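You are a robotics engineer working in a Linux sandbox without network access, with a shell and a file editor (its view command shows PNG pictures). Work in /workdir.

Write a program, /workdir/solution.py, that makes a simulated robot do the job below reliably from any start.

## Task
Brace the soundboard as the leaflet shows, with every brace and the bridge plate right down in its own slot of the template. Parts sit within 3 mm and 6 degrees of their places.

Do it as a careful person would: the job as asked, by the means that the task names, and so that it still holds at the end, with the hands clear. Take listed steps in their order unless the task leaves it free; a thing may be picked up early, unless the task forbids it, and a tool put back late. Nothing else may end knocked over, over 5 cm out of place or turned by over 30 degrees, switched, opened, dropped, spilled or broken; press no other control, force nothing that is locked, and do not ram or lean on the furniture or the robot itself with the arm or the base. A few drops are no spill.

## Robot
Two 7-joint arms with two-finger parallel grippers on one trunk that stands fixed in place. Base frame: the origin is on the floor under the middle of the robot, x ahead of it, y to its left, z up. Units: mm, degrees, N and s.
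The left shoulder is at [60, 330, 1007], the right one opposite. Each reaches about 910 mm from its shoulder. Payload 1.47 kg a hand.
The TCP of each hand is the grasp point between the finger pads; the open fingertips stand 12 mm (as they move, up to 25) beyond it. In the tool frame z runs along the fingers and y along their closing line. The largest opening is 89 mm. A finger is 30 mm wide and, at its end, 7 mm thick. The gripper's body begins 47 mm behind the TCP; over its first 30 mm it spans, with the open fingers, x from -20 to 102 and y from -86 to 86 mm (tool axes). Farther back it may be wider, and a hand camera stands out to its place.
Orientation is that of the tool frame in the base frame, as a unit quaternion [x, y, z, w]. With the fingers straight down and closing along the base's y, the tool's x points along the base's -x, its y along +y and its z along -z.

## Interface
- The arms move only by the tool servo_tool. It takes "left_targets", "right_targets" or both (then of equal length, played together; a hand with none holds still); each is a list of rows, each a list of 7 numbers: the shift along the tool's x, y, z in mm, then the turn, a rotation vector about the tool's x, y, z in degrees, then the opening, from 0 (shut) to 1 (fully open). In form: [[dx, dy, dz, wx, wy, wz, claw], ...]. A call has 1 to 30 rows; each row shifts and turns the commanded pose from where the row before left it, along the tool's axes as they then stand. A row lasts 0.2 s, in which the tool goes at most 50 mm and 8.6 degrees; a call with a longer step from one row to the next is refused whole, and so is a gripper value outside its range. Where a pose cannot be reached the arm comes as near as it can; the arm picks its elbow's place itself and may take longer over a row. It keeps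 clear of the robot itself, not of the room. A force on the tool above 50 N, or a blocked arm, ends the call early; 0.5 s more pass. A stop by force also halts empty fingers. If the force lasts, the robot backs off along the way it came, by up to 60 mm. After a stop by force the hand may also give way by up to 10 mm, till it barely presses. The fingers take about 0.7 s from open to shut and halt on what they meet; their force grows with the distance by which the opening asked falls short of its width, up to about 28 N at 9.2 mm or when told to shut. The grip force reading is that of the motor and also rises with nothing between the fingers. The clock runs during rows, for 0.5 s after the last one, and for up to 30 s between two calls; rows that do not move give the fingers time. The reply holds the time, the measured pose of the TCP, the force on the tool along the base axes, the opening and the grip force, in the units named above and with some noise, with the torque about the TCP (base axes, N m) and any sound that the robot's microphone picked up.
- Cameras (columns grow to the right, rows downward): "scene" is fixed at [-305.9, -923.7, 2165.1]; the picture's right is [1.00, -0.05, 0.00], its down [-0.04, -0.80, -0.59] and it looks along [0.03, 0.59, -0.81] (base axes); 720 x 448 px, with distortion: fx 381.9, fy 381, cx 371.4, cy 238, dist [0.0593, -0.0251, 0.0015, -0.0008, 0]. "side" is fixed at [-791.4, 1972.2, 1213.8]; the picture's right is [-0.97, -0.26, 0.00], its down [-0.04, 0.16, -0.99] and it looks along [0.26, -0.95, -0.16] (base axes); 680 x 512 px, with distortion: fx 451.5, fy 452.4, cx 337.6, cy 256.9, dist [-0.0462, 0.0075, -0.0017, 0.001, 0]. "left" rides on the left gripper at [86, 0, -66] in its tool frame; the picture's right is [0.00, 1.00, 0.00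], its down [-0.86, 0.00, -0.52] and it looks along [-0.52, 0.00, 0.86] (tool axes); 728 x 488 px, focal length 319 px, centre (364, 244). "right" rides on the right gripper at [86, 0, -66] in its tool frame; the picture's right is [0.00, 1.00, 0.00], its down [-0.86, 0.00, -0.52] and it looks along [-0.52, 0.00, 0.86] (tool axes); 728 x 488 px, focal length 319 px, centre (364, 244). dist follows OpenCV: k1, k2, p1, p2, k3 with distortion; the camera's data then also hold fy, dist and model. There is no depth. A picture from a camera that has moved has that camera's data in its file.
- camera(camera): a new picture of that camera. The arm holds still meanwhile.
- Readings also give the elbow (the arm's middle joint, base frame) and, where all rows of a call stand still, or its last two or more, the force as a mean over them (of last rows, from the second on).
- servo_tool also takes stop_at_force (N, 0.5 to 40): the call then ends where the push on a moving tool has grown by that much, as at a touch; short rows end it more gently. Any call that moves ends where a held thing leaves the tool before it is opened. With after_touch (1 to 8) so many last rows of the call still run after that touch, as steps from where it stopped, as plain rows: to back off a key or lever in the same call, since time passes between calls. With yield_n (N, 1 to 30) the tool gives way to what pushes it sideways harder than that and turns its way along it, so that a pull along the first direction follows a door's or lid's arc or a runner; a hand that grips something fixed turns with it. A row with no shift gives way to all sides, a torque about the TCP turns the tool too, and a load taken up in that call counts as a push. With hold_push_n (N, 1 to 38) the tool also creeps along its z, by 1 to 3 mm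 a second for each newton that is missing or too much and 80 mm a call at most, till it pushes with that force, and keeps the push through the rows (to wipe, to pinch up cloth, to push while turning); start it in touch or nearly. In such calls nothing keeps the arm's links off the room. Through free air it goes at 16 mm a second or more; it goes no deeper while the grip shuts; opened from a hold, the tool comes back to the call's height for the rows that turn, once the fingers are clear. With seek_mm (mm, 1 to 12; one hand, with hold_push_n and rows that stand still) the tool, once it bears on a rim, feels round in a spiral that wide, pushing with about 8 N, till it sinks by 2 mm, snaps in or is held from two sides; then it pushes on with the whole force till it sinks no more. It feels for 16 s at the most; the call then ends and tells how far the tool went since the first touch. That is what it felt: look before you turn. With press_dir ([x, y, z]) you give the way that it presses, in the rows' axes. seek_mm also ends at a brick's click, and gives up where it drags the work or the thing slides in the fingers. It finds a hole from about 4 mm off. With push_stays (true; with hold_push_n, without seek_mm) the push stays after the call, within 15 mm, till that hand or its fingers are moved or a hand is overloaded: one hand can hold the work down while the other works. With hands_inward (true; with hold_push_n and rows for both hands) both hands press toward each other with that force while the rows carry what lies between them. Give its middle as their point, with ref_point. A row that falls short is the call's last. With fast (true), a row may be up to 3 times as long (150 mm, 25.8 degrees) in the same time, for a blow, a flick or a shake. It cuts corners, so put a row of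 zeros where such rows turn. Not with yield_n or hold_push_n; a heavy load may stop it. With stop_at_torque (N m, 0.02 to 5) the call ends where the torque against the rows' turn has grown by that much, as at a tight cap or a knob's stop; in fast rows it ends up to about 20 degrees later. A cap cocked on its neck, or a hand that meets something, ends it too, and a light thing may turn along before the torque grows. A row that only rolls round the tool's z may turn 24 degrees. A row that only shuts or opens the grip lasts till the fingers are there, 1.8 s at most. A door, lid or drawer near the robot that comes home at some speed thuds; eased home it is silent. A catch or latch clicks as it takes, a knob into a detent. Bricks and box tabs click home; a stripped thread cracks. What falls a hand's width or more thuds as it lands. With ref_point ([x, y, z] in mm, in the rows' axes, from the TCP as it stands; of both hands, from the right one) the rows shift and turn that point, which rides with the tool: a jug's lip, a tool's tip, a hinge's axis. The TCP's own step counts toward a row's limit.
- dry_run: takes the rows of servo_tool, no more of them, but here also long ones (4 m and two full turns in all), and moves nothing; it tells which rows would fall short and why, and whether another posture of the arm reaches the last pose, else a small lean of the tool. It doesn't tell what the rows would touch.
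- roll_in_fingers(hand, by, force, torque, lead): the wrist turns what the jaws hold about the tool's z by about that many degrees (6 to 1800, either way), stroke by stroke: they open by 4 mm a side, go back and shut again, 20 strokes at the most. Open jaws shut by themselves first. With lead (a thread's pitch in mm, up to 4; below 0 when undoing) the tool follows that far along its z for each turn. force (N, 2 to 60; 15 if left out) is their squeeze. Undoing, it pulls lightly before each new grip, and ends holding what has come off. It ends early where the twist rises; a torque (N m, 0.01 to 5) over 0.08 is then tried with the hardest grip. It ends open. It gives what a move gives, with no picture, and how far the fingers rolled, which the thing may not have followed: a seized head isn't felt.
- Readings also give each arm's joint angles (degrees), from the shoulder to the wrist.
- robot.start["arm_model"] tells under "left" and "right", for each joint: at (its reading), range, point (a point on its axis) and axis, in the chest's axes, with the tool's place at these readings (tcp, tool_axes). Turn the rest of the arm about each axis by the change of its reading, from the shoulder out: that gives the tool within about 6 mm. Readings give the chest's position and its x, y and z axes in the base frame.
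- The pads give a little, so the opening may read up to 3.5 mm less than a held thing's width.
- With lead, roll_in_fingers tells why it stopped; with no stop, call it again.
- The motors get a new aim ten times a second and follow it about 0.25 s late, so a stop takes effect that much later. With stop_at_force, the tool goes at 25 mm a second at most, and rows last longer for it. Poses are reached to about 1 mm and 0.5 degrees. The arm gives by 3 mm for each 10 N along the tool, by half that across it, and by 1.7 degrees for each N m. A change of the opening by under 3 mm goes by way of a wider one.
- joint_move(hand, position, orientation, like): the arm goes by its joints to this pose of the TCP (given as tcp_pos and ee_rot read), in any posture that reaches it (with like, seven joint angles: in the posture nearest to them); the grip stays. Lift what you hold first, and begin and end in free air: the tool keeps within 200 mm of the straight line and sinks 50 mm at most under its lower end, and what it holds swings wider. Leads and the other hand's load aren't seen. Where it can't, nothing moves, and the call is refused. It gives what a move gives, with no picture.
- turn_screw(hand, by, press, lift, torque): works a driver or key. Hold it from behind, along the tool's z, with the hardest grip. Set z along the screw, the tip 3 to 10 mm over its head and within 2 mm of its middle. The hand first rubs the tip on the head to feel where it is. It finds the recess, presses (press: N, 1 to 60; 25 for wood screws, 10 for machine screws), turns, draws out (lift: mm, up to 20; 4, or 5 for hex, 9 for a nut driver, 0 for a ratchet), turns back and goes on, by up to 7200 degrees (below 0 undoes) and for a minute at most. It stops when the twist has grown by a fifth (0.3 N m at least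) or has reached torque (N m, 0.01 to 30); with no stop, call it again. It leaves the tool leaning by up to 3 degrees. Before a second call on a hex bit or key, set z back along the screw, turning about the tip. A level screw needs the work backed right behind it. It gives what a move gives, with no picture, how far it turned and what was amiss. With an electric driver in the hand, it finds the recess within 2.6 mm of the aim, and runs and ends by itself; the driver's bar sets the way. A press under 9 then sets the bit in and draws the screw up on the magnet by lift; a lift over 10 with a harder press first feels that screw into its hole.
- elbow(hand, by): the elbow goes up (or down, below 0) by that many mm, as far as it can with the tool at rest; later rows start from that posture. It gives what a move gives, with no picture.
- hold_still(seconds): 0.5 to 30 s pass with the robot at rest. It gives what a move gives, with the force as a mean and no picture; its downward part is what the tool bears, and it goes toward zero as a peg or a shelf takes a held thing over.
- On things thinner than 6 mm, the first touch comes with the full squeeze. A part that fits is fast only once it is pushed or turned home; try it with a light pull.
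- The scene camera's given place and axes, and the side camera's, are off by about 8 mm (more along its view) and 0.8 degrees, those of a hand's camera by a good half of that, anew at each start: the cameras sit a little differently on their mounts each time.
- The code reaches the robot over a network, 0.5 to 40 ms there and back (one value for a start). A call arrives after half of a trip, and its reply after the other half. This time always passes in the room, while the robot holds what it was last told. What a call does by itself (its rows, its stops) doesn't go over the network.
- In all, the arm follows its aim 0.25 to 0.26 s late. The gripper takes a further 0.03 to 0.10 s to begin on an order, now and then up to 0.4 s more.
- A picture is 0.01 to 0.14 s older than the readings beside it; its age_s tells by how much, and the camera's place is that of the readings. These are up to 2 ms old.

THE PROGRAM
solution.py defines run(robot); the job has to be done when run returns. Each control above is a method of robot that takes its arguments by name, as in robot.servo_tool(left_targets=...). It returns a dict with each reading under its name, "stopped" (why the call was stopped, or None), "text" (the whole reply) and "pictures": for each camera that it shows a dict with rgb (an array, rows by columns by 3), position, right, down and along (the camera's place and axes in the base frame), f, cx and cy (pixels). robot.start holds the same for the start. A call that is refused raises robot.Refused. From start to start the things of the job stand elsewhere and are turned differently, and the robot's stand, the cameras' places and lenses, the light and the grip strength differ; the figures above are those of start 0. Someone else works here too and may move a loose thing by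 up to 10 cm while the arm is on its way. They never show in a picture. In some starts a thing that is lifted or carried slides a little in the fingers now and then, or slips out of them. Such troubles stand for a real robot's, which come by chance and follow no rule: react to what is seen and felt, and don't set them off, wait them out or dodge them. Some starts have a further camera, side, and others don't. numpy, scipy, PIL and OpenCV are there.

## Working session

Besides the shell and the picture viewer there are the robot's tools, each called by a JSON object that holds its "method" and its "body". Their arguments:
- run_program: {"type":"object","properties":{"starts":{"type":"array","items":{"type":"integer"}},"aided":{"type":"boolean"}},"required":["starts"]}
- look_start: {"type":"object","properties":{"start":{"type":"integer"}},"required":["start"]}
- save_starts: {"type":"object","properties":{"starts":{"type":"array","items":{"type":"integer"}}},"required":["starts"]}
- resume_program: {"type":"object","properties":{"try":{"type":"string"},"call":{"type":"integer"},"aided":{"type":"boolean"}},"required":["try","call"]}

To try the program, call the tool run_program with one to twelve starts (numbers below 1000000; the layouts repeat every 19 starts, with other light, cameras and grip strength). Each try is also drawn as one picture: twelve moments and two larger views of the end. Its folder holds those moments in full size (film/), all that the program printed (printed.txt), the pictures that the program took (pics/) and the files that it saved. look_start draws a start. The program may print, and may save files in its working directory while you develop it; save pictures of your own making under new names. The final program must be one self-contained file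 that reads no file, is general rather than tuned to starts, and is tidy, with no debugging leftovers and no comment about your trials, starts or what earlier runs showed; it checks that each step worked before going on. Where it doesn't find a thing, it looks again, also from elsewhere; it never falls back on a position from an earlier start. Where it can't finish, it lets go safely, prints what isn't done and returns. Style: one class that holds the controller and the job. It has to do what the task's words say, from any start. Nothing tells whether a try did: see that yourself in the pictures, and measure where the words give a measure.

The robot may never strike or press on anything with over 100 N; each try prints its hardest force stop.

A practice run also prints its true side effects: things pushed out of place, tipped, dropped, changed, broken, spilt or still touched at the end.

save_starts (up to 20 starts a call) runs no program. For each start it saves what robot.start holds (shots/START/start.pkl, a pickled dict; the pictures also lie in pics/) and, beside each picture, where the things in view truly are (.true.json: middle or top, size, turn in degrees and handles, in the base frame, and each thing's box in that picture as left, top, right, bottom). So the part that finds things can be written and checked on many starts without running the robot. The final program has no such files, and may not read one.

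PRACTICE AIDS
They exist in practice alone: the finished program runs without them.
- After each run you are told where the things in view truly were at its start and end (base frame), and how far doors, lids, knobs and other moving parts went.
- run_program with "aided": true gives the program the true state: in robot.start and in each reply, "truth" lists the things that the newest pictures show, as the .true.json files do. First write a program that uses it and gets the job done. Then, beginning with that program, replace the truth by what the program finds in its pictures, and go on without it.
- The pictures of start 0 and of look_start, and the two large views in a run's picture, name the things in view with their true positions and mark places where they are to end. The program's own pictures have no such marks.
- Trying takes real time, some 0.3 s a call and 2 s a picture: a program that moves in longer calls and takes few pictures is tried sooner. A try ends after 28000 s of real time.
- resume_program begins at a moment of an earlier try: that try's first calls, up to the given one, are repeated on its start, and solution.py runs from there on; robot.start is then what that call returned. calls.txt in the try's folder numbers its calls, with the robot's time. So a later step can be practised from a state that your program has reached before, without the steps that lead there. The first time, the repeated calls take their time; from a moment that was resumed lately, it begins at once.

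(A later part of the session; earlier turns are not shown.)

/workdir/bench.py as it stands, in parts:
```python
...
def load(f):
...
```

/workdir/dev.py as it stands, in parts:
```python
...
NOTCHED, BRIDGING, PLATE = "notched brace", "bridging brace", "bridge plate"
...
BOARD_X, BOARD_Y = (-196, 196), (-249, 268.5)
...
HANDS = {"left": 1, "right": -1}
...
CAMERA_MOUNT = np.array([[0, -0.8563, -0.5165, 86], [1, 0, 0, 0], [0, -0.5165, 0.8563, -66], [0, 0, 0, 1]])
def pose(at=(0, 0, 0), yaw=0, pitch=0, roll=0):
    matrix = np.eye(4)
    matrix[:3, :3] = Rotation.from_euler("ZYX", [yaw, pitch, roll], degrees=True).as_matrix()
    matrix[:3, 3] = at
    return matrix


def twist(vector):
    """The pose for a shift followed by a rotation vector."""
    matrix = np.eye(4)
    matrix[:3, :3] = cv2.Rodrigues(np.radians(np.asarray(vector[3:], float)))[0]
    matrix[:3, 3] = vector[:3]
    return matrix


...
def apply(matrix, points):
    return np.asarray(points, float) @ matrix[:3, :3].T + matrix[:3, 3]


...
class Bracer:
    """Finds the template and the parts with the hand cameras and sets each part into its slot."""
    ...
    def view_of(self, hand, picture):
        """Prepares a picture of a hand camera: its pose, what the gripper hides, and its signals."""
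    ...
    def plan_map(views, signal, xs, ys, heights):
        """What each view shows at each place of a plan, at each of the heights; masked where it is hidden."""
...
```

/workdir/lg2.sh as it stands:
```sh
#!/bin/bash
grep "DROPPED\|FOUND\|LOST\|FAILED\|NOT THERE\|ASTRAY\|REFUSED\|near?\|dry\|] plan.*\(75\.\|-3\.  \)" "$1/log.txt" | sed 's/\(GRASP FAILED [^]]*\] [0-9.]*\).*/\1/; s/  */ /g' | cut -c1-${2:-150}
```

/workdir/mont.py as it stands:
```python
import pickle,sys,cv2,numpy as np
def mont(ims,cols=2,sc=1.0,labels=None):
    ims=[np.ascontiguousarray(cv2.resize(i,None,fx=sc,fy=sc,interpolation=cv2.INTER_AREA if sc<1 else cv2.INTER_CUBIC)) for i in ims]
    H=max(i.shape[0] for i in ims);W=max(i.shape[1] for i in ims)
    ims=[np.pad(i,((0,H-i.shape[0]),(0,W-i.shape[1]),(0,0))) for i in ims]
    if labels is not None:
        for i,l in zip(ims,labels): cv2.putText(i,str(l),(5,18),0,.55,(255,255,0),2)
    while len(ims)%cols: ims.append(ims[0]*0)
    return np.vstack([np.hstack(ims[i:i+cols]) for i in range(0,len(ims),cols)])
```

```bash
cd /workdir && for s in 14 1 9 11; do echo "=== $s"; ./lg2.sh runs/010_start$s 130; done
```

```text
=== 14
[116] DROPPED bridge plate roll 0 [-17.99 -87.27 52.5 2.25 -0.12 -0.03]
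[116] LOST [-17.99 -87.27 52.5 ]
[128] NOT FOUND bridge plate [-17.99 -87.27 52.5 ]
[167] NOT FOUND bridge plate (-80, 0)
[179] NOT FOUND bridge plate (80, 0)
[191] NOT FOUND bridge plate (-80, -330)
[203] NOT FOUND bridge plate (80, -330)
[216] NOT FOUND bridge plate (-80, 350)
[228] NOT FOUND bridge plate (80, 350)
[242] NOT FOUND bridge plate (-80, -170)
[254] NOT FOUND bridge plate (80, -170)
[268] NOT FOUND bridge plate (-80, 170)
[280] NOT FOUND bridge plate (80, 170)
[293] NOT FOUND bridge plate (-80, -470)
[306] NOT FOUND bridge plate (80, -470)
[320] NOT FOUND bridge plate (-80, 490)
[332] NOT FOUND bridge plate (80, 490)
=== 1
[170] DROPPED short tone bar roll 0 [ 24.25 472.01 51.56 25.3 -0.06 0.03]
[170] LOST [ 24.25 472.01 51.56]
[182] FOUND short tone bar [ 25.02 467.99 -20.38 23.8 -0.14 1.16] centre [ 25.07 467.83 -12.39] 1.00 448 [173, 176, 179, 182]
[214] near? [-1.8 0.17 1.82 -0. 1.43 -0.3 ] 1.00 208
[244] DROPPED finger brace roll 0 [ -51.38 -171.93 52.4 -17.15 -0.17 0.08]
[244] LOST [ -51.38 -171.93 52.4 ]
[257] FOUND finger brace [ -33.24 -110.26 5.16 173.02 -8.5 -84.67] centre [ -34.1 -118.18 5.9 ] 1.00 219 [248, 251, 254, 257]
[257] plan finger brace right cost 4.14 from [ -33.13 -110.24 5.9 173.02 -8.5 -90. ] to [-99.82 -21.82 75. -25. 0. -45. ] grip [ 2
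[257] plan finger brace left cost 6.20 from [-99.82 -21.82 75. -25. 0. -45. ] to [ 90.6 21.47 0. -24.83 0. 0. ] grip [-21.79 0. 32
[301] DROPPED finger brace roll 0 [-162.83 -358.49 52.5 -2.37 -0.11 0. ]
[301] LOST [-162.83 -358.49 52.5 ]
[313] FOUND finger brace [-163.72 -356.13 -16.98 178.26 -0.13 -90.33] centre [-163.96 -364.13 -17.02] 0.99 217 [304, 307, 310, 313
[313] plan finger brace right cost 4.13 from [-163.72 -356.13 -17.02 178.26 -0.13 -90. ] to [-99.82 -21.82 75. -25. 0. -45. ] grip
[313] plan finger brace left cost 3.02 from [-99.82 -21.82 75. -25. 0. -45. ] to [-90.6 21.47 0. 24.83 0. 0. ] grip [-21. 0. 30.87
[366] plan stub brace right cost 0.43 from [ -61.78 -372.77 -21. -11.67 0. 0. ] to [-162. -35. -3. -55. 0. 0.] grip [ 0. 0. 30.87 
[369] dry right hand would fall short: row 7, 8, 9, 10, 11 (row 7: joint 6, 7 at its end (1 is at the shoulder); short by 13.0 mm 
[384] plan stub brace left cost 5.10 from [-162. -35. -3. -55. 0. 0.] to [125.68 72.52 0. -24.83 0. 0. ] grip [ -1.55 0. 33.45 0. 
[416] DROPPED stub brace roll 0 [ -66.52 -218.43 53.31 -169.52 -0.09 -0.14]
[416] LOST [ -66.52 -218.43 53.31]
[428] FOUND stub brace [ -67.4 -213.38 4.14 10.78 -0.17 0.41] centre [ -67.41 -213.44 12.14] 0.92 155 [419, 422, 425, 428]
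[468] plan stub brace right cost 0.85 from [ 63.52 -414.23 -21. -175.1 0. 0. ] to [ -64.05 -119.1 0. -90. 0. 0. ] grip [ -0. -0. 3
=== 9
[190] ASTRAY [ 0.79 1.63 -0.87 7.17 -0.03 0.32] ['right hand out of reach, approached as far as the arm can: row 23 (row 23: the a
[192] DROPPED finger brace roll -35 [ 14.94 -112.48 56.84 -49.31 -3.15 -22.3 ]
[192] LOST [ 14.94 -112.48 56.84]
[204] FOUND finger brace [ -2.92 -101.63 0.71 152.7 -0.19 91.51] centre [ 0.74 -94.52 0.5 ] 1.00 219 [195, 198, 201, 204]
[204] plan finger brace right cost 32.15 from [ -2.93 -101.63 0.5 152.7 -0.19 90. ] to [-150.52 -18. 75. -155. 0. 45. ] grip [ 33.
[204] plan finger brace left cost 9.63 from [-150.52 -18. 75. -155. 0. 45. ] to [ 90.6 21.47 0. -24.83 0. 0. ] grip [-22.55 0. 33.
[246] DROPPED finger brace roll 35 [-164.53 -274.28 56.69 -163.54 0.3 -34.89]
[246] LOST [-164.53 -274.28 56.69]
[258] FOUND finger brace [-165.78 -296.86 -16.97 7.02 -0.03 -88.66] centre [-166.76 -288.92 -16.78] 1.00 220 [249, 252, 255, 258]
[258] plan finger brace right cost 2.70 from [-165.78 -296.86 -16.78 7.02 -0.03 -90. ] to [-150.52 -18. 75. 25. 0. -45. ] grip [ 2
[258] plan finger brace left cost 2.52 from [-150.52 -18. 75. 25. 0. -45. ] to [-90.6 21.47 0. 24.83 0. 0. ] grip [-21. -0. 30.87 
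[266] GRASP FAILED [-0.26 0.44 0.15 -0.09 -0.05 0.13] 26.00
[279] FOUND finger brace [-151.79 -361.7 -17.39 6.02 -0.1 -89.25] centre [-152.63 -353.74 -17.29] 1.00 235 [270, 273, 276, 279]
[279] plan finger brace right cost 2.71 from [-151.79 -361.7 -17.29 6.02 -0.1 -90. ] to [-150.52 -18. 75. 25. 0. -45. ] grip [ 21.
[279] plan finger brace left cost 2.52 from [-150.52 -18. 75. 25. 0. -45. ] to [-90.6 21.47 0. 24.83 0. 0. ] grip [-21. -0. 30.87 
[290] DROPPED finger brace roll -42 [-151.07 -373.7 61.39 5.95 -0.19 -132.03]
[290] LOST [-151.07 -373.7 61.39]
[303] FOUND finger brace [-149.38 -387.44 -21.15 14.13 -0.2 -0.68] centre [-149.43 -387.35 -13.15] 0.99 233 [293, 297, 300, 303]
[342] plan stub brace right cost 0.50 from [ 26.36 -399.36 -21. -5.11 0. 0. ] to [-162. -35. -3. -55. 0. 0.] grip [ 0. 0. 30.87 0.
[354] DROPPED stub brace roll 0 [ -61.08 -226.45 50.28 -28.84 -0.16 0.32]
[354] LOST [ -61.08 -226.45 50.28]
[366] FOUND stub brace [ -62.87 -221.16 8.38 150.51 -0.08 89.86] centre [ -58.93 -214.2 8.4 ] 0.96 153 [357, 360, 363, 366]
[366] plan stub brace right cost 27.06 from [ -62.87 -221.16 8.4 150.51 -0.08 90. ] to [-150.52 -18. 75. -155. 0. 45. ] grip [ 23.
[366] plan stub brace left cost 18.28 from [-150.52 -18. 75. -155. 0. 45. ] to [125.68 72.52 0. 155.17 0. 0. ] grip [-18.12 -0. 34
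[386] ASTRAY [-87.47 72.82 -61.1 -8.63 3.95 -27.78] ['left hand out of reach, approached as far as the arm can: row 11 (row 11: jo
[387] ASTRAY [-11.57 -13.07 26.49 -0.15 0.28 -0.34] ['left hand out of reach, approached as far as the arm can: row 1 (row 1: join
[387] REFUSED 67, in call
[388] ASTRAY [-83.3 70.12 -72.49 -8.73 4.23 -28.14] ['left hand out of reach, approached as far as the arm can: row 1 (row 1: join
[399] NOT THERE
[411] FOUND stub brace [-114.79 -13.66 7.71 13.01 -0.16 89.81] centre [-112.98 -21.46 7.74] 0.99 159 [402, 405, 408, 411]
[411] plan stub brace left cost 2.65 from [-114.79 -13.66 7.74 13.01 -0.16 90. ] to [-150.52 -18. 75. 0. 0. 45. ] grip [21. 21.99 
[411] plan stub brace right cost 3.07 from [-150.52 -18. 75. 0. 0. 45. ] to [-162. -35. -3. -55. 0. 0.] grip [-21. 0. 30.87 0. 0. 
[458] plan stub brace left cost 9.90 from [-162. -35. -3. -55. 0. 0.] to [125.68 72.52 0. -24.83 0. 0. ] grip [ -2.88 0. 34.83 0. 
[490] DROPPED stub brace roll -35 [ -98.25 -115.95 55.15 -156.56 0.28 35.24]
[490] LOST [ -98.25 -115.95 55.15]
[503] FOUND stub brace [ -97.27 -118.14 8.21 21.89 0.38 -69.41] centre [-100.04 -111.18 11.03] 0.98 157 [493, 496, 499, 503]
[503] plan stub brace left cost 4.29 from [ -97.06 -118.61 11.03 21.89 0.38 -90. ] to [-150.52 -18. 75. -155. 0. -45. ] grip [-21.
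[503] plan stub brace right cost 2.52 from [-150.52 -18. 75. -155. 0. -45. ] to [-125.68 72.52 0. -155.17 0. 0. ] grip [ 21. -0. 3
[515] DROPPED stub brace roll -42 [ -92.72 -130.14 60.54 21.87 0.51 -131.6 ]
[515] LOST [ -92.72 -130.14 60.54]
[528] FOUND stub brace [ -92.84 -134.17 7.7 18.9 -0.06 89.53] centre [ -90.25 -141.74 7.77] 0.99 158 [519, 522, 525, 528]
[528] plan stub brace left cost 98.96 from [ -92.84 -134.17 7.77 18.9 -0.06 90. ] to [-150.52 -18. 75. -25. 0. 45. ] grip [-21. 21
[528] plan stub brace right cost 3.82 from [-150.52 -18. 75. -25. 0. 45. ] to [-125.68 72.52 0. -155.17 0. 0. ] grip [ 21. -0. 30.
[538] ASTRAY [ 0.26 4.69 -9.42 -0.92 0.17 0.02] [] [41.8, 53.0, 1.4, 65.6, -1.0, 60.5, 62.1]
[538] GRASP FAILED [ 0.26 4.69 -9.42 -0.92 0.17 0.02] 26.90
[539] ASTRAY [ 0.04 -5.12 9.57 0.76 -0.13 0.02] [] [41.7, 51.9, 1.1, 66.4, -1.2, 62.4, 62.0]
[552] FOUND stub brace [ -93.01 -134.3 8.26 18.8 0.1 89.21] centre [ -90.43 -141.88 8.37] 0.98 157 [543, 546, 549, 552]
[552] plan stub brace right cost 99.88 from [ -93.01 -134.3 8.37 18.8 0.1 90. ] to [-150.52 -18. 75. 155. 0. 45. ] grip [-21. 21.9
[552] plan stub brace left cost 3.02 from [-150.52 -18. 75. 155. 0. 45. ] to [-125.68 72.52 0. -155.17 0. 0. ] grip [ 21. -0. 30.8
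[559] GRASP FAILED [-0.39 0.77 -9.83 -0.11 0.19 0.22] 25.70
[572] FOUND stub brace [ -92.82 -134.19 8.32 18.93 0.14 89.38] centre [ -90.22 -141.76 8.41] 0.98 157 [563, 566, 569, 572]
[597] plan stub brace right cost 99.88 from [ -92.82 -134.19 8.41 18.93 0.14 90. ] to [-150.52 -18. 75. 155. 0. 45. ] grip [21. 21
[597] plan stub brace left cost 3.82 from [-150.52 -18. 75. 155. 0. 45. ] to [-125.68 72.52 0. 24.83 0. 0. ] grip [-21. -0. 30.87 
[634] dry right hand would fall short: row 5, 6, 7, 8, 9 (row 5: the arm is stretched; short by 33.0 mm and 12.0 degrees; another 
[635] ASTRAY [-13.01 -0.89 26.8 -0.15 0.34 -0.05] ['right hand out of reach, approached as far as the arm can: row 2 (row 2: the a
=== 11
[74] DROPPED notched brace roll -35 [-20.61 220.42 55.76 -13.14 0.07 -35.01]
[74] LOST [-20.61 220.42 55.76]
[86] FOUND notched brace [-22.45 212.3 4.37 -13.23 -0.18 -1.17] centre [-22.43 212.47 12.72] 0.97 940 [77, 80, 83, 86]
[137] DROPPED bridge plate roll 0 [ -25.68 -328.23 47.93 15.78 0.1 -0.38]
[137] LOST [ -25.68 -328.23 47.93]
[149] FOUND bridge plate [ -25.96 -324.97 -12.74 7.5 -0.07 -25. ] centre [ -26.04 -324.34 -11.38] 0.84 348 [140, 143, 146, 149]
[158] GRASP FAILED [ 2.18 0.58 -2.63 -0.03 0.11 0.22] 50.80
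[171] FOUND bridge plate [ -29.34 -315.21 -20.95 1.33 0.28 -0.07] centre [ -29.33 -315.21 -19.45] 0.79 324 [162, 165, 168, 171]
[251] DROPPED finger brace roll -35 [ -59.72 -215.9 56.77 159.86 4. 31.7 ]
[251] LOST [ -59.72 -215.9 56.77]
[265] FOUND finger brace [-113.42 -312.84 -16.35 164.76 0.05 92.99] centre [-111.32 -305.14 -16.77] 0.99 209 [256, 259, 262, 265]
[265] plan finger brace right cost 4.36 from [-113.42 -312.85 -16.77 164.76 0.05 90. ] to [-150.26 30.53 75. -155. 0. 45. ] grip [
[265] plan finger brace left cost 11.02 from [-150.26 30.53 75. -155. 0. 45. ] to [ 90.6 21.47 0. -24.83 0. 0. ] grip [-23.26 0. 3
[276] DROPPED finger brace roll -42 [-117.96 -325.58 62.45 164.43 0.4 131.78]
[276] LOST [-117.96 -325.58 62.45]
[289] FOUND finger brace [-129.82 -298.9 -16.56 140.94 0.13 89.5 ] centre [-124.78 -292.69 -16.49] 0.96 220 [279, 282, 285, 289]
[289] plan finger brace right cost 4.10 from [-129.82 -298.9 -16.49 140.94 0.13 90. ] to [-150.26 30.53 75. 155. 0. 45. ] grip [ -
[289] plan finger brace left cost 9.72 from [-150.26 30.53 75. 155. 0. 45. ] to [ 90.6 21.47 0. 155.17 0. 0. ] grip [ 23.26 -0. 34
[361] plan stub brace right cost 0.49 from [ -55.12 -346.66 -21. -5.8 0. 0. ] to [-162. -35. -3. -55. 0. 0.] grip [ 0. 0. 30.87 0.
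[366] NOT THERE
[378] FOUND stub brace [ -55.61 -357.79 -20.67 164.9 0.06 0.76] centre [ -55.59 -357.69 -12.67] 0.97 168 [369, 372, 375, 378]
[378] plan stub brace right cost 3.00 from [ 83.98 -339.06 -21. -166.79 0. 0. ] to [-162. -35. -3. 125. 0. 0.] grip [ 11. -0. 30.8
[391] plan stub brace left cost 11.22 from [-162. -35. -3. 125. 0. 0.] to [125.68 72.52 0. 155.17 0. 0. ] grip [ 13.88 -0. 34.83 1
[425] DROPPED stub brace roll -35 [ 102.23 -332.44 58.83 -172.82 3.02 33.19]
[425] LOST [ 102.23 -332.44 58.83]
[437] FOUND stub brace [ 91.12 -331.6 -16.23 156.22 0.35 92.17] centre [ 94.34 -324.28 -16.53] 0.97 163 [428, 431, 434, 437]
[437] plan stub brace right cost 2.86 from [ 91.12 -331.6 -16.53 156.22 0.35 90. ] to [-150.26 30.53 75. 155. 0. 45. ] grip [ 21. 
[437] plan stub brace left cost 3.82 from [-150.26 30.53 75. 155. 0. 45. ] to [-125.68 72.52 0. 24.83 0. 0. ] grip [-21. -0. 30.87
[467] plan stub brace right cost 32.63 from [ -67.57 -375.81 -21. -175.89 0. 0. ] to [ 64.05 -119.1 0. -90. 0. 0. ] grip [ 14.71 -
```

```bash
cd /workdir && for s in 12 13 16 17; do echo "=== $s"; ./lg2.sh runs/010_start$s 130; done
```

```text
=== 12
[74] DROPPED notched brace roll -35 [-29.84 53.44 59.14 -44.9 -2.33 -34.27]
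[74] LOST [-29.84 53.44 59.14]
[87] FOUND notched brace [-30.11 52.32 8.43 -44.87 0.12 -87.9 ] centre [-24.22 58.23 8.73] 0.97 866 [78, 81, 84, 87]
[87] plan notched brace left cost 5.06 from [-30.11 52.31 8.73 -44.87 0.12 -90. ] to [-149.93 131.24 75. -155. 0. -45. ] grip [-33
[87] plan notched brace right cost 30.48 from [-149.93 131.24 75. -155. 0. -45. ] to [-26.15 26.15 0. -45. 0. 0. ] grip [ 21. -0. 
[97] LOST [-76.1 74.65 48.63]
[110] FOUND notched brace [-13.77 79.63 8.03 -68.73 -0.08 93.04] centre [-21.54 76.6 7.59] 0.97 760 [101, 104, 107, 110]
[110] plan notched brace right cost 3.38 from [-13.75 79.63 7.59 -68.73 -0.08 90. ] to [-149.93 131.24 75. -155. 0. 45. ] grip [ 2
[110] plan notched brace left cost 7.46 from [-149.93 131.24 75. -155. 0. 45. ] to [-26.15 26.15 0. -45. 0. 0. ] grip [-33.79 0. 3
[161] plan bridge plate right cost 12.12 from [ 75.93 -457.41 -7. -11.56 0. 0. ] to [ 0. 63. 0. 0. 0. 0.] grip [ -1.37 0. 21.79 0.
[197] DROPPED long tone bar roll 0 [ 16.79 254.81 49.93 -10.69 0.12 0.13]
[197] LOST [ 16.79 254.81 49.93]
[209] FOUND long tone bar [ 17.97 288.51 -16.74 173.01 0.01 93.01] centre [ 18.95 296.44 -17.16] 0.99 565 [200, 203, 206, 209]
[209] plan long tone bar left cost 5.44 from [ 17.97 288.5 -17.16 173.01 0.01 90. ] to [-149.93 131.24 75. 25. 0. 45. ] grip [ 33.
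[209] plan long tone bar right cost 4.01 from [-149.93 131.24 75. 25. 0. 45. ] to [ -7.36 147.59 0. -21.45 0. 0. ] grip [-21. 0. 3
[220] DROPPED long tone bar roll 42 [ 20.77 305.91 49.34 173.04 0.33 48.05]
[220] LOST [ 20.77 305.91 49.34]
[232] FOUND long tone bar [ 17.95 304.63 -16.67 178.36 -0.02 92.22] centre [ 18.17 312.62 -16.98] 0.98 558 [223, 226, 229, 232]
[232] plan long tone bar left cost 9.18 from [ 17.95 304.62 -16.98 178.36 -0.02 90. ] to [-149.93 131.24 75. 25. 0. 45. ] grip [ -
[232] plan long tone bar right cost 4.89 from [-149.93 131.24 75. 25. 0. 45. ] to [ -7.36 147.59 0. 158.55 0. 0. ] grip [ 21. 0. 3
[247] GRASP FAILED [-0.74 -0.13 -5.49 -0.24 -0.06 -0.07] 25.90
[257] plan long tone bar left cost 10.57 from [ 17.92 304.43 -16.97 178.28 -0.02 90. ] to [-149.93 131.24 75. 0. 0. 45. ] grip [ -
[257] plan long tone bar right cost 5.14 from [-149.93 131.24 75. 0. 0. 45. ] to [ -7.36 147.59 0. 158.55 0. 0. ] grip [ 21. 0. 30
[343] DROPPED finger brace roll 35 [ -83.36 -175.84 51.23 -160.58 0.21 0.14]
[343] LOST [ -83.36 -175.84 51.23]
[355] FOUND finger brace [ -81.29 -269.54 -20.71 16.63 0.05 -0.27] centre [ -81.3 -269.5 -12.71] 0.96 201 [346, 349, 352, 355]
[386] DROPPED wide brace roll -35 [-46.41 115.67 54.58 162.86 4.34 29.7 ]
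[386] LOST [-46.41 115.67 54.58]
[398] FOUND wide brace [-44.15 129.61 10.53 150.32 -0.1 88.31] centre [-40.2 136.55 10.76] 0.97 613 [389, 392, 395, 398]
[398] plan wide brace left cost 14.92 from [-44.16 129.6 10.76 150.32 -0.1 90. ] to [-149.93 131.24 75. 0. 0. 45. ] grip [-44.19 2
[398] plan wide brace right cost 2.52 from [-149.93 131.24 75. 0. 0. 45. ] to [ 0. -163.16 0. 0. 0. 0. ] grip [ 21. 0. 31.04 0. 0.
[410] DROPPED wide brace roll -42 [-51.65 120.69 59.02 146.14 1.38 131.58]
[410] LOST [-51.65 120.69 59.02]
[424] FOUND wide brace [-60.84 107.27 4.32 147.07 0.11 -0.56] centre [-60.89 107.22 12.32] 0.99 635 [415, 418, 421, 424]
[474] DROPPED stub brace roll 0 [ -63.9 -105.35 51.84 -158.6 0.22 0.12]
[474] LOST [ -63.9 -105.35 51.84]
[487] FOUND stub brace [ -55.23 -103.42 3.97 17.21 0.31 0.84] centre [ -55.15 -103.52 11.97] 0.98 158 [477, 480, 483, 487]
[564] near? [-4.18 -2.68 7.16 0. -0.14 -0.14] 0.50 121
[577] FOUND long tone bar [ -7.89 144.25 2.2 158.56 0.09 75.55] centre [ -5.06 151.46 4.2 ] 0.85 485 [568, 571, 574, 577]
[591] plan long tone bar left cost 3.86 from [ -7.98 144.01 4.2 158.56 0.09 90. ] to [-149.93 131.24 75. 25. 0. 45. ] grip [ 21. 2
[591] plan long tone bar right cost 100.01 from [-149.93 131.24 75. 25. 0. 45. ] to [ -7.36 147.59 0. -21.45 0. 0. ] grip [-21. 0.
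[600] GRASP FAILED [ 1.25 -0.17 -3.95 -0.17 0.11 -0.36] 26.20
[613] FOUND long tone bar [ -6.51 147.6 -0.43 158.54 0.1 0.33] centre [ -6.51 147.65 7.57] 0.97 549 [604, 607, 610, 613]
=== 13
[117] DROPPED bridge plate roll 0 [ 18.18 -206.44 49.42 -166.78 0.26 0.16]
[117] LOST [ 18.18 -206.44 49.42]
[129] FOUND bridge plate [ 18.93 -210.17 7.31 -155.58 0.3 -7.71] centre [ 19. -210.35 8.8 ] 0.82 338 [120, 123, 126, 129]
[182] LOST [ 59.92 316.11 36.49]
[194] FOUND short tone bar [ 69.86 408.63 -19.59 158.27 0.01 0.03] centre [ 69.86 408.64 -11.59] 1.00 420 [185, 188, 191, 194]
[250] near? [-3.93 -0.47 1.94 0. 4.08 -0.06] 0.97 109
[280] DROPPED finger brace roll 0 [ -95.98 -22.48 50.3 -156.63 -0.3 -0.04]
[280] LOST [-95.98 -22.48 50.3 ]
[292] FOUND finger brace [-93.14 -15.69 8.04 42.44 0.06 -90.36] centre [-98.53 -9.79 7.99] 1.00 220 [283, 286, 289, 292]
[292] plan finger brace right cost 2.69 from [-93.14 -15.69 7.99 42.44 0.06 -90. ] to [ 99.87 79.43 75. 25. 0. -45. ] grip [ 21. -
[292] plan finger brace left cost 12.40 from [ 99.87 79.43 75. 25. 0. -45. ] to [-90.6 21.47 0. 24.83 0. 0. ] grip [-30.74 0. 34.3
[320] plan wide brace left cost 0.04 from [ 24.42 339.6 -21. 175.7 0. 0. ] to [ 0. -163.16 0. 180. 0. 0. ] grip [ 0. -0. 31.04 180
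[373] DROPPED stub brace roll 0 [ 82.96 -285.6 50.08 5.86 -0.11 -0.23]
[373] LOST [ 82.96 -285.6 50.08]
[385] FOUND stub brace [ 80.75 -283.14 -21.25 -176.47 0.14 0.56] centre [ 80.73 -283.06 -13.25] 0.96 170 [376, 379, 382, 385]
[417] DROPPED stub brace roll 0 [ 43.18 -276.64 52.32 35.9 0.01 -0.05]
[417] LOST [ 43.18 -276.64 52.32]
[430] FOUND stub brace [ 43.89 -273.74 -21.13 35.24 0.12 -0.23] centre [ 43.88 -273.71 -13.13] 1.00 177 [420, 423, 426, 430]
=== 16
[139] DROPPED long tone bar roll 0 [-14.18 168.66 52.31 -19.76 0.02 0.11]
[139] LOST [-14.18 168.66 52.31]
[151] FOUND long tone bar [-13.51 169.1 4.41 160.82 0.13 0.13] centre [-13.52 169.12 12.41] 0.98 559 [142, 145, 148, 151]
[190] plan finger brace right cost 17.53 from [-158.89 -353.87 -21. -175.75 0. 0. ] to [ 90.6 21.47 0. -24.83 0. 0. ] grip [-25.26
[202] DROPPED finger brace roll 0 [ -88.76 -253.42 50.92 -129.56 0.05 -0.07]
[202] LOST [ -88.76 -253.42 50.92]
[214] NOT FOUND finger brace [ -88.76 -253.42 50.92]
[300] NOT FOUND finger brace (-80, 0)
[312] NOT FOUND finger brace (80, 0)
[325] FOUND finger brace [ -26.45 -340.34 -17.52 172.57 0.14 -90.52] centre [ -27.49 -348.28 -17.59] 0.95 208 [316, 319, 322, 325]
[325] plan finger brace right cost 4.14 from [ -26.45 -340.34 -17.59 172.57 0.14 -90. ] to [-99.92 -20.23 75. -25. 0. -45. ] grip 
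[325] plan finger brace left cost 3.02 from [-99.92 -20.23 75. -25. 0. -45. ] to [-90.6 21.47 0. 24.83 0. 0. ] grip [-21. 0. 30.87
[332] GRASP FAILED [ 0.16 1.44 -6.37 -0.33 0.33 0.2 ] 25.90
[345] FOUND finger brace [ -26.58 -340.36 -17.45 172.46 -0.08 -89.48] centre [ -27.63 -348.29 -17.38] 0.97 213 [336, 339, 342, 345
[345] plan finger brace right cost 5.59 from [ -26.58 -340.36 -17.38 172.46 -0.08 -90. ] to [-99.92 -20.23 75. -25. 0. -45. ] grip
[345] plan finger brace left cost 3.82 from [-99.92 -20.23 75. -25. 0. -45. ] to [ -90.6 21.47 0. -155.17 0. 0. ] grip [ 21. 0. 30
[356] DROPPED finger brace roll -42 [ -30.35 -357.04 50.04 172.03 0.1 -48.09]
[356] LOST [ -30.35 -357.04 50.04]
[368] FOUND finger brace [ -20.96 -340.71 -17.29 68.63 -0.31 88.82] centre [ -13.51 -343.62 -17.12] 0.99 217 [359, 362, 365, 368]
[368] plan finger brace right cost 3.63 from [ -20.96 -340.71 -17.12 68.63 -0.31 90. ] to [-99.92 -20.23 75. 180. 0. 45. ] grip [ 
[368] plan finger brace left cost 2.77 from [-99.92 -20.23 75. 180. 0. 45. ] to [ -90.6 21.47 0. -155.17 0. 0. ] grip [ 21. -0. 30
[375] ASTRAY [-1.55 -2.29 -6.45 -0.07 0.01 0.09] [] [20.7, 31.8, -23.7, 111.1, 19.4, 40.8, 96.9]
[375] GRASP FAILED [-1.55 -2.29 -6.45 -0.07 0.01 0.09] 26.60
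[388] FOUND finger brace [ -21.09 -340.96 -16.74 68.58 -0.38 88.27] centre [ -13.64 -343.88 -16.49] 0.99 217 [379, 382, 385, 388]
[402] plan finger brace right cost 3.38 from [ -21.09 -340.96 -16.49 68.58 -0.38 90. ] to [-99.92 -20.23 75. 155. 0. 45. ] grip [-
[402] plan finger brace left cost 3.02 from [-99.92 -20.23 75. 155. 0. 45. ] to [ -90.6 21.47 0. -155.17 0. 0. ] grip [ 21. -0. 30
[411] GRASP FAILED [-0.39 0.5 -6.06 -0.09 -0.06 0.3 ] 26.40
[424] FOUND finger brace [ -20.95 -340.86 -17.06 68.49 -0.15 88.66] centre [ -13.51 -343.79 -16.87] 0.99 217 [415, 418, 421, 424]
[424] plan finger brace right cost 3.39 from [ -20.96 -340.86 -16.87 68.49 -0.15 90. ] to [-99.92 -20.23 75. 155. 0. 45. ] grip [2
[424] plan finger brace left cost 3.82 from [-99.92 -20.23 75. 155. 0. 45. ] to [-90.6 21.47 0. 24.83 0. 0. ] grip [-21. -0. 30.87
[462] GRASP FAILED [ 0.84 0.06 0.71 -0.12 -0.15 0.31] 23.00
[475] FOUND wide brace [-133.06 302.68 -21.07 -0.88 -0.09 2.66] centre [-133.08 302.31 -13.07] 0.98 625 [466, 469, 472, 475]
[495] plan stub brace right cost 0.51 from [ 50.35 -342.06 -21. -3.75 0. 0. ] to [-162. -35. -3. -55. 0. 0.] grip [ 0. 0. 30.87 0.
[505] LOST [ -17.11 -243.03 35.39]
[517] FOUND stub brace [ 37.45 -321.05 -20.73 170.38 -0.13 -0.13] centre [ 37.46 -321.07 -12.73] 0.99 178 [508, 511, 514, 517]
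[517] plan stub brace right cost 0.45 from [ 37.44 -321.06 -20.73 170.38 -0.13 0. ] to [-162. -35. -3. 125. 0. 0.] grip [ -0. -0. 
[530] plan stub brace left cost 5.10 from [-162. -35. -3. 125. 0. 0.] to [125.68 72.52 0. 155.17 0. 0. ] grip [ 1.55 -0. 33.45 180
[640] NOT FOUND stub brace (-80, 0)
[652] NOT FOUND stub brace (80, 0)
[665] FOUND stub brace [ -60.72 -357.39 -16.8 172.01 0.76 -93.12] centre [ -61.83 -365.3 -17.24] 0.97 155 [656, 659, 662, 665]
[665] plan stub brace right cost 4.15 from [ -60.72 -357.38 -17.24 172.01 0.76 -90. ] to [-99.92 -20.23 75. -25. 0. -45. ] grip [-
[665] plan stub brace left cost 13.97 from [-99.92 -20.23 75. -25. 0. -45. ] to [ -64.05 -119.1 0. -90. 0. 0. ] grip [ 21.79 0. 32
=== 17
[74] DROPPED notched brace roll 0 [-15.98 134.76 51.65 -25.67 -0.04 0.19]
[74] LOST [-15.98 134.76 51.65]
[86] FOUND notched brace [-15.08 132.49 5.13 -24.76 0.11 -0.74] centre [-15.02 132.58 13.48] 0.96 925 [77, 80, 83, 86]
[184] near? [ 0.74 -0.42 1.47 -0. 0.83 -0.02] 1.00 240
[238] DROPPED finger brace roll 0 [ -9.05 -162.78 48.05 171.26 -0.1 0.32]
[238] LOST [ -9.05 -162.78 48.05]
[250] FOUND finger brace [ -7.93 -165.08 8.71 5.12 0.78 90.62] centre [ -7.21 -173.04 8.62] 0.87 191 [241, 244, 247, 250]
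[250] plan finger brace right cost 5.46 from [ -7.93 -165.08 8.62 5.12 0.78 90. ] to [-100.22 128.75 75. 155. 0. 45. ] grip [-33. 
[250] plan finger brace left cost 12.12 from [-100.22 128.75 75. 155. 0. 45. ] to [ 90.6 21.47 0. 155.17 0. 0. ] grip [ 23.88 -0. 
[311] plan wide brace left cost 33.53 from [ 35.29 375.64 -21. 172.77 0. 0. ] to [ 0. -163.16 0. 180. 0. 0. ] grip [ 94.72 -0. 35.
[317] NOT THERE
[329] FOUND wide brace [130.2 394.94 -20.24 172.82 0.05 0.86] centre [130.2 395.06 -12.24] 0.96 616 [320, 323, 326, 329]
[340] DROPPED wide brace roll -35 [-19.16 214.94 63.95 155.01 4.68 28.13]
[340] LOST [-19.16 214.94 63.95]
[354] FOUND wide brace [-21.05 228.33 10.81 149.96 0.6 70.21] centre [-17.3 234.86 13.51] 0.98 617 [345, 348, 351, 354]
[354] plan wide brace left cost 3.77 from [-21.31 227.93 13.51 149.96 0.6 90. ] to [-100.22 128.75 75. 25. 0. 45. ] grip [ 21. 19.
[354] plan wide brace right cost 2.77 from [-100.22 128.75 75. 25. 0. 45. ] to [ 0. -163.16 0. 0. 0. 0. ] grip [-21. 0. 31.04 0. 0
[362] GRASP FAILED [ 0.64 0.06 1.25 -0.32 0.05 -0.11] 25.70
[375] FOUND wide brace [-20.99 228.33 11.27 150. 0.4 68.25] centre [-17.29 234.77 14.24] 1.00 629 [366, 369, 372, 375]
[375] plan wide brace left cost 6.65 from [-21.29 227.84 14.24 150. 0.4 90. ] to [-100.22 128.75 75. 25. 0. 45. ] grip [ 45. 19.49
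[375] plan wide brace right cost 2.77 from [-100.22 128.75 75. 25. 0. 45. ] to [ 0. -163.16 0. 0. 0. 0. ] grip [-21. 0. 31.04 0. 0
[383] GRASP FAILED [-1.03 0.11 0.47 -0.02 0.07 0.06] 25.60
[396] FOUND wide brace [-21.08 228.26 11.28 150.05 0.26 68.69] centre [-17.37 234.72 14.18] 0.98 620 [387, 390, 393, 396]
[423] plan wide brace left cost 9.53 from [-21.36 227.79 14.18 150.05 0.26 90. ] to [-100.22 128.75 75. 25. 0. 45. ] grip [ 69. 19
[423] plan wide brace right cost 2.77 from [-100.22 128.75 75. 25. 0. 45. ] to [ 0. -163.16 0. 0. 0. 0. ] grip [-21. 0. 31.04 0. 0
[431] GRASP FAILED [ 0.04 -0.21 0.09 0.14 -0.08 0.11] 25.80
[444] FOUND wide brace [-21.18 228.01 11.01 149.82 0.44 70.12] centre [-17.42 234.53 13.73] 0.99 627 [435, 438, 441, 444]
[444] plan wide brace left cost 17.21 from [-21.44 227.61 13.73 149.82 0.44 90. ] to [-100.22 128.75 75. 25. 0. 45. ] grip [ 34.6 
[444] plan wide brace right cost 2.77 from [-100.22 128.75 75. 25. 0. 45. ] to [ 0. -163.16 0. 0. 0. 0. ] grip [-21. 0. 31.04 0. 0
[525] LOST [-57.97 -69.99 34.7 ]
[537] FOUND stub brace [ -38.43 -103.8 5.88 11.31 11.63 -89.91] centre [-39.99 -95.95 5.89] 0.96 154 [528, 531, 534, 537]
[537] plan stub brace right cost 14.66 from [ -38.43 -103.8 5.89 11.31 11.63 -90. ] to [-100.22 128.75 75. 25. 0. -45. ] grip [ 19
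[537] plan stub brace left cost 7.32 from [-100.22 128.75 75. 25. 0. -45. ] to [-125.68 72.52 0. 24.83 0. 0. ] grip [-22.55 0. 33.
[600] DROPPED stub brace roll 0 [ -79.9 -165.09 50.17 -72.68 0.13 -0.04]
[600] LOST [ -79.9 -165.09 50.17]
[612] FOUND stub brace [ -80.84 -166.3 15.36 107.73 0.2 -0.73] centre [ -80.95 -166.31 23.36] 0.96 144 [603, 606, 609, 612]
```

```bash
cd /workdir && MAXC=2 python3 harvest.py runs/010_start14 && MAXC=4 python3 harvest.py runs/010_start11 && MAXC=1 python3 harvest.py runs/010_start13; ls cases | grep 010; sed -n '/^\[116\]/,/^\[128\] NOT/p' runs/010_start14/log.txt | grep -v "] move" | cut -c1-200
```

```text
runs/010_start14 2
runs/010_start11 4
runs/010_start13 1
010_start11_086.pkl
010_start11_149.pkl
010_start11_171.pkl
010_start11_265.pkl
010_start13_129.pkl
010_start14_128.pkl
010_start14_167.pkl
[116] DROPPED bridge plate roll 0 [-17.99 -87.27  52.5    2.25  -0.12  -0.03]
[116] LOST [-17.99 -87.27  52.5 ]
[128] match 0.84 154 146 6
[128]    guess 0 [ 73.68 -11.3   12.06   6.     6.25   0.  ] [ 68.76 -14.81  10.37   3.15   8.81  -0.66] 0.22 92 False
[128]    guess 0 [ 73.68 -11.3   17.06   6.     6.25   0.  ] [ 69.47 -15.09  10.48   3.95   8.94  -0.39] 0.23 94 False
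[128] match 0.84 116 193 114
[128]    guess 0 [ -1.86  82.44  17.14 114.     6.27   0.  ] [  6.78  85.96  12.02 111.13   1.95  -0.57] 0.23 49 False
[128]    guess 0 [ -1.86  82.44  22.14 114.     6.27   0.  ] [  3.94  84.35  18.25 107.14   9.13   1.7 ] 0.20 42 False
[128] match 0.81 169 61 54
[128]    guess 0 [ 103.97 -181.31    5.15   54.      1.16    0.  ] [ 104.14 -185.64    2.52   51.22    1.4     6.  ] 0.27 84 False
[128]    guess 0 [ 103.97 -181.31   10.15   54.      1.16    0.  ] [ 104.18 -185.32    2.73   51.24    1.62    5.57] 0.27 82 False
[128] match 0.80 80 143 0
[128]    guess 0 [-73.71 -17.27  12.01   0.    -5.45   0.  ] [-69.58 -17.75  11.52  -0.34  -5.09  -3.94] 0.22 91 False
[128]    guess 0 [-73.71 -17.27  17.01   0.    -5.45   0.  ] [-69.46 -17.05  13.67  -0.73  -2.05  -0.97] 0.23 95 False
[128] match 0.80 99 191 318
[128]    guess 0 [-35.54  78.32  18.55 -42.   -11.8    0.  ] [-45.8   67.74  17.87 -36.4  -27.98 -32.6 ] 0.30 54 False
[128]    guess 0 [-35.54  78.32  23.55 -42.   -11.8    0.  ] [-49.77  65.5   22.11 -38.03 -26.73 -29.97] 0.27 46 False
[128] match 0.77 62 67 294
[128]    guess 0 [-109.97 -169.31    7.92  -66.     -0.94    0.  ] [-112.3  -172.12    3.96  -63.3    -6.55   12.95] 0.28 91 False
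[128]    guess 0 [-109.97 -169.31   12.92  -66.     -0.94    0.  ] [-111.29 -174.17    3.84  -61.57   -5.92   11.53] 0.27 86 False
[128]    truth bridge plate [-17.17 -85.92   6.04] -70.00 15 [756.0, 777.0]
[128] NOT FOUND bridge plate [-17.99 -87.27  52.5 ]
```

```bash
cd /workdir && sed -n '/^\[325\] FOUND/,/^\[333\]/p' runs/010_start16/log.txt | cut -c1-330; cat pics.py; cat th.py | head -30
```

```text
[325] FOUND finger brace [ -26.45 -340.34  -17.52  172.57    0.14  -90.52] centre [ -27.49 -348.28  -17.59] 0.95 208 [316, 319, 322, 325]
[325] ===== finger brace
[325] plan finger brace right cost 4.14 from [ -26.45 -340.34  -17.59  172.57    0.14  -90.  ] to [-99.92 -20.23  75.   -25.     0.   -45.  ] grip [ 21.   -21.99   8.   180.     0.    90.  ]
[325] plan finger brace left cost 3.02 from [-99.92 -20.23  75.   -25.     0.   -45.  ] to [-90.6   21.47   0.    24.83   0.     0.  ] grip [-21.     0.    30.87   0.     0.   180.  ]
[326] move right [ -47.98 -345.34   63.52   -7.33    0.13  179.97] err [ 0.35 -0.26  0.83 -0.03 -0.27 -0.1 ] F [0.2, -0.1, -0.2] w 88.70 q7 13.50 t 590.20 
[329] fresh 329 [ 0.59  0.   -0.37  0.   -0.03  0.  ] 0.95 58
[330] move right [ -48.79 -347.05   28.22   -7.45   -0.32 -179.88] err [-0.12  1.67  0.13  0.12  0.18  0.09] F [-1.2, 0.4, 0.9] w 25.40 q7 15.60 t 594.00 
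[331] move right [ -49.1  -346.06   11.72   -7.45   -0.33 -180.  ] err [-0.53  0.72 -7.37  0.    0.19  0.09] F [0.0, -0.6, 0.9] w 25.40 q7 16.40 t 596.20 stopped in row 8 (right hand): the force on the tool changed
[332] move right [ -48.49 -346.86   10.72   -7.56   -0.47  179.67] err [ 0.16  1.44 -6.37 -0.33  0.33  0.2 ] F [-3.0, -0.8, 11.1] w 25.90 q7 16.80 t 597.30 
[332] GRASP FAILED [ 0.16  1.44 -6.37 -0.33  0.33  0.2 ] 25.90 t_grasp_force: 1.0
right_joint angles: [-15.3, 25.7, 16.0, 119.4, -12.3, 36.0, 16.8]
right_elbow: [230.2, -361.6, 1251.4]
right joints allow a turn about the tool's z of: [210.0, -220.0]
chest position: [-0.0, 0.1, 1006.9]
chest axes: [[1.0, 0.0, 0.0003], [0.0, 1.0, -0.0001], [-0.0003, 0.0001, 1.0]]
[333] move right [ -49.19 -344.75   27.12   -7.33    0.01  179.87] err [-0.82 -0.56  1.23 -0.13 -0.15 -0.02] F [0.8, -0.2, -0.6] w 25.70 q7 15.80 t 598.40 
import sys,pickle,cv2
from mont import *
d=sys.argv[1]; start,calls=pickle.load(open(d+'/rec.pkl','rb'))
ns=[int(a) for a in sys.argv[2].split(',')]
ims=[cv2.imdecode(list(calls[n-1][2]['pictures'].values())[0]['rgb'],1) for n in ns]
cv2.imwrite('v/a.png',mont(ims,int(sys.argv[3]) if len(sys.argv)>3 else 2,float(sys.argv[4]) if len(sys.argv)>4 else 1.,ns)[...,::-1])
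import sys,pickle
d=sys.argv[1]; start,calls=pickle.load(open(d+'/rec.pkl','rb'))
last={}
for i,(n,k,r) in enumerate(calls):
    for t in r.get('truth') or []:
        if isinstance(t,dict) and t.get('name') in sys.argv[2:]:
            s=(t['centre'],t['yaw'],t['tilt'],t['foot_top_z'])
            if s!=last.get(t['name'],(None,))[0]:
                print(i+1,t['name'],s,'prev seen',last.get(t['name'],(0,0))[1])
            last[t['name']]=(s,i+1)
```

```bash
cd /workdir && cat > t6.py <<'E'
import sys; from bench import *; from mont import mont
b,c,views,truth=load(sys.argv[1])
ims=[np.uint8(v.rgb.clip(0,255)) for v in views]+[np.uint8(np.dstack([np.clip(128+v.purple*1000,0,255)]*3)) for v in views]
cv2.imwrite('v/a.png',mont(ims,4,0.68,list(range(8)))[...,::-1])
for v in views:
    t=b.plan_map([v],"purple",np.arange(*BOARD_X,8),np.arange(*BOARD_Y,8),[0]).compressed(); print(len(t),np.percentile(t,[10,50,90]).round(3))
E
python3 t6.py cases/010_start14_128.pkl
```

```text
1579 [-0.16 -0.01  0.09]
1602 [-0.11 -0.    0.09]
2454 [-0.15  0.05  0.09]
2384 [-0.11  0.05  0.09]
```

View /workdir/v/a.png

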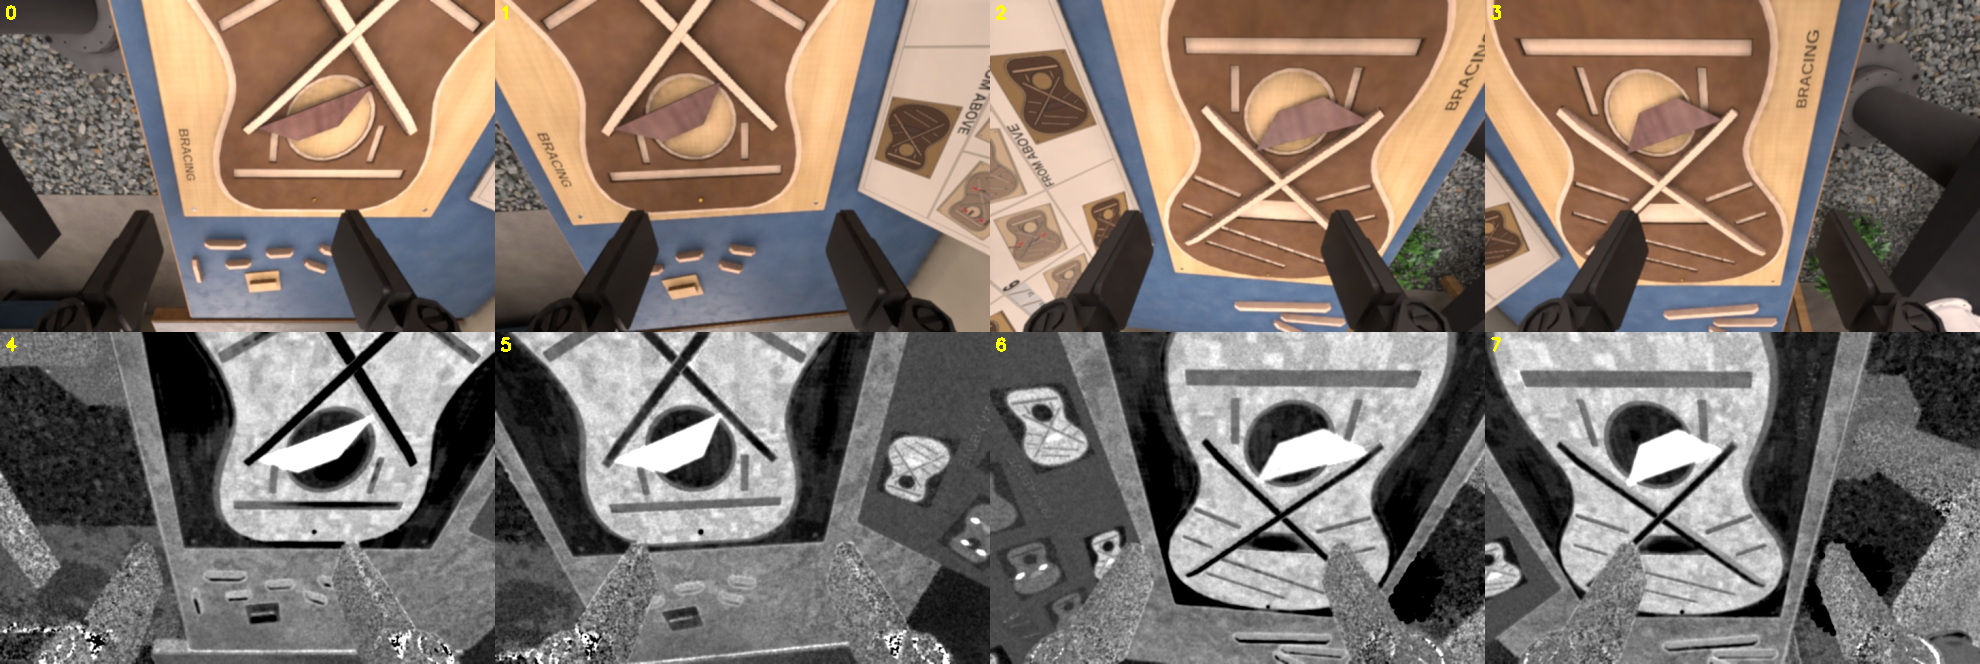

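```bash
cd /workdir && cat > t7.py <<'E'
import sys,glob; from bench import *
# colours of the plate (truth) and the template in each recorded run, per hand
import re
for d in sorted(glob.glob('runs/00[789]_*')+glob.glob('runs/010_*')):
    start,calls=pickle.load(open(d+'/rec.pkl','rb'))
    log=open(d+'/log.txt').read()
    b=Bracer.__new__(Bracer); b.template={}; b.mount={}
    for h in HANDS:
        m=re.findall(r'calib %s \[([^\]]*)\] rms \S+ \[([^\]]*)\]'%h,log)[-1]
        x=np.array(m[0].split(),float); p=np.array(m[1].split(),float)
        b.mount[h]=CAMERA_MOUNT@twist(x[:6]); b.template[h]=pose(p[:3],*p[3:])
    R={}; acc={h:{'t':[], 'p':[]} for h in HANDS}
    for n,k,r in calls[:130]:
        R.update(r)
        if n!='camera': continue
        h=k['camera']; b.readings=R; p=r['pictures'][h]; v=b.view_of(h,{**p,'rgb':cv2.imdecode(p['rgb'],1)})
        xs,ys=np.arange(-110,110,4.),np.arange(-200,220,4.)
        pm=b.plan_map([v],'purple',xs,ys,[4]).compressed(); tm=b.plan_map([v],'tone',xs,ys,[4]).compressed()
        if len(pm)>1000: acc[h]['t'].append([np.median(pm),np.percentile(pm,95),np.median(tm),np.percentile(tm,95)])
        for t in r.get('truth') or []:
            if t['name']==PLATE:
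                c=apply(inv(b.template[h]),t['centre']); xs,ys=c[0]+np.arange(-10,10.),c[1]+np.arange(-10,10.)
                pm=b.plan_map([v],'purple',xs,ys,[c[2]]).compressed(); tm=b.plan_map([v],'tone',xs,ys,[c[2]]).compressed()
                if len(pm)>390 and np.std(tm)<0.05: acc[h]['p'].append([np.median(pm),np.percentile(pm,5),np.median(tm),np.percentile(tm,5)])
    for h in HANDS:
        if acc[h]['p']: print(d[5:],h,'templ',np.median(acc[h]['t'],0),'plate',np.median(acc[h]['p'],0),flush=True)
E
timeout 570 python3 t7.py
```

```text
Traceback (most recent call last):
  File "/workdir/t7.py", line 6, in <module>
    log=open(d+'/log.txt').read()
        ~~~~^^^^^^^^^^^^^^
FileNotFoundError: [Errno 2] No such file or directory: 'runs/007_start1/log.txt'
```

```bash
cd /workdir && sed -i "s|log=open(d+'/log.txt').read()|import os; log=open(d+('/log.txt' if os.path.exists(d+'/log.txt') else '/printed.txt')).read()|" t7.py && timeout 570 python3 t7.py
```

```text
007_start1 right templ [-0.02  0.02  0.79  0.92] plate [0.15 0.12 0.95 0.93]
007_start2 right templ [0.01 0.05 0.73 0.86] plate [0.14 0.11 0.93 0.92]
007_start3 right templ [-0.05 -0.01  0.84  0.96] plate [0.1  0.07 1.01 1.  ]
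007_start4 right templ [-0.01  0.03  0.75  0.87] plate [0.12 0.1  0.94 0.93]
008_start12 right templ [-0.04  0.    0.79  0.91] plate [0.11 0.08 0.99 0.97]
008_start13 right templ [-0.01  0.03  0.78  0.9 ] plate [0.12 0.11 0.97 0.96]
008_start15 left templ [-0.02  0.02  0.78  0.91] plate [-0.01 -0.02  0.99  0.99]
008_start15 right templ [-0.04  0.    0.75  0.88] plate [0.05 0.03 0.98 0.97]
008_start2 right templ [0.02 0.06 0.74 0.86] plate [0.15 0.13 0.93 0.92]
008_start5 right templ [-0.06 -0.02  0.82  0.95] plate [0.09 0.07 1.01 1.  ]
008_start8 right templ [-0.06 -0.02  0.81  0.93] plate [0.11 0.08 1.01 0.99]
009_start1 right templ [-0.02  0.02  0.79  0.93] plate [0.14 0.12 0.97 0.95]
009_start10 right templ [-0.04 -0.    0.81  0.94] plate [0.1  0.08 1.01 0.99]
009_start11 right templ [-0.03  0.01  0.79  0.91] plate [0.1  0.08 0.99 0.98]
009_start6 right templ [-0.05 -0.02  0.83  0.95] plate [0.1  0.07 1.02 1.01]
009_start7 left templ [-0.06 -0.02  0.82  0.95] plate [0.13 0.1  1.   0.99]
009_start7 right templ [-0.03  0.02  0.8   0.93] plate [0.13 0.1  0.99 0.97]
009_start9 right templ [-0.02  0.02  0.78  0.9 ] plate [0.12 0.1  0.97 0.96]
010_start1 right templ [-0.02  0.02  0.79  0.92] plate [0.14 0.12 0.95 0.93]
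010_start11 right templ [-0.03  0.01  0.79  0.91] plate [0.11 0.09 0.99 0.98]
010_start12 right templ [-0.04  0.    0.79  0.91] plate [0.12 0.1  0.99 0.98]
010_start13 right templ [-0.01  0.03  0.78  0.9 ] plate [0.13 0.11 0.97 0.96]
010_start14 right templ [0.06 0.1  0.74 0.85] plate [0.19 0.16 0.9  0.89]
010_start16 right templ [-0.06 -0.01  0.8   0.93] plate [0.1  0.08 1.   0.99]
010_start17 left templ [0.01 0.05 0.74 0.86] plate [0.06 0.04 0.93 0.93]
010_start17 right templ [0.   0.04 0.76 0.88] plate [0.12 0.11 0.94 0.93]
010_start9 right templ [-0.02  0.02  0.78  0.9 ] plate [0.13 0.1  0.97 0.96]
```

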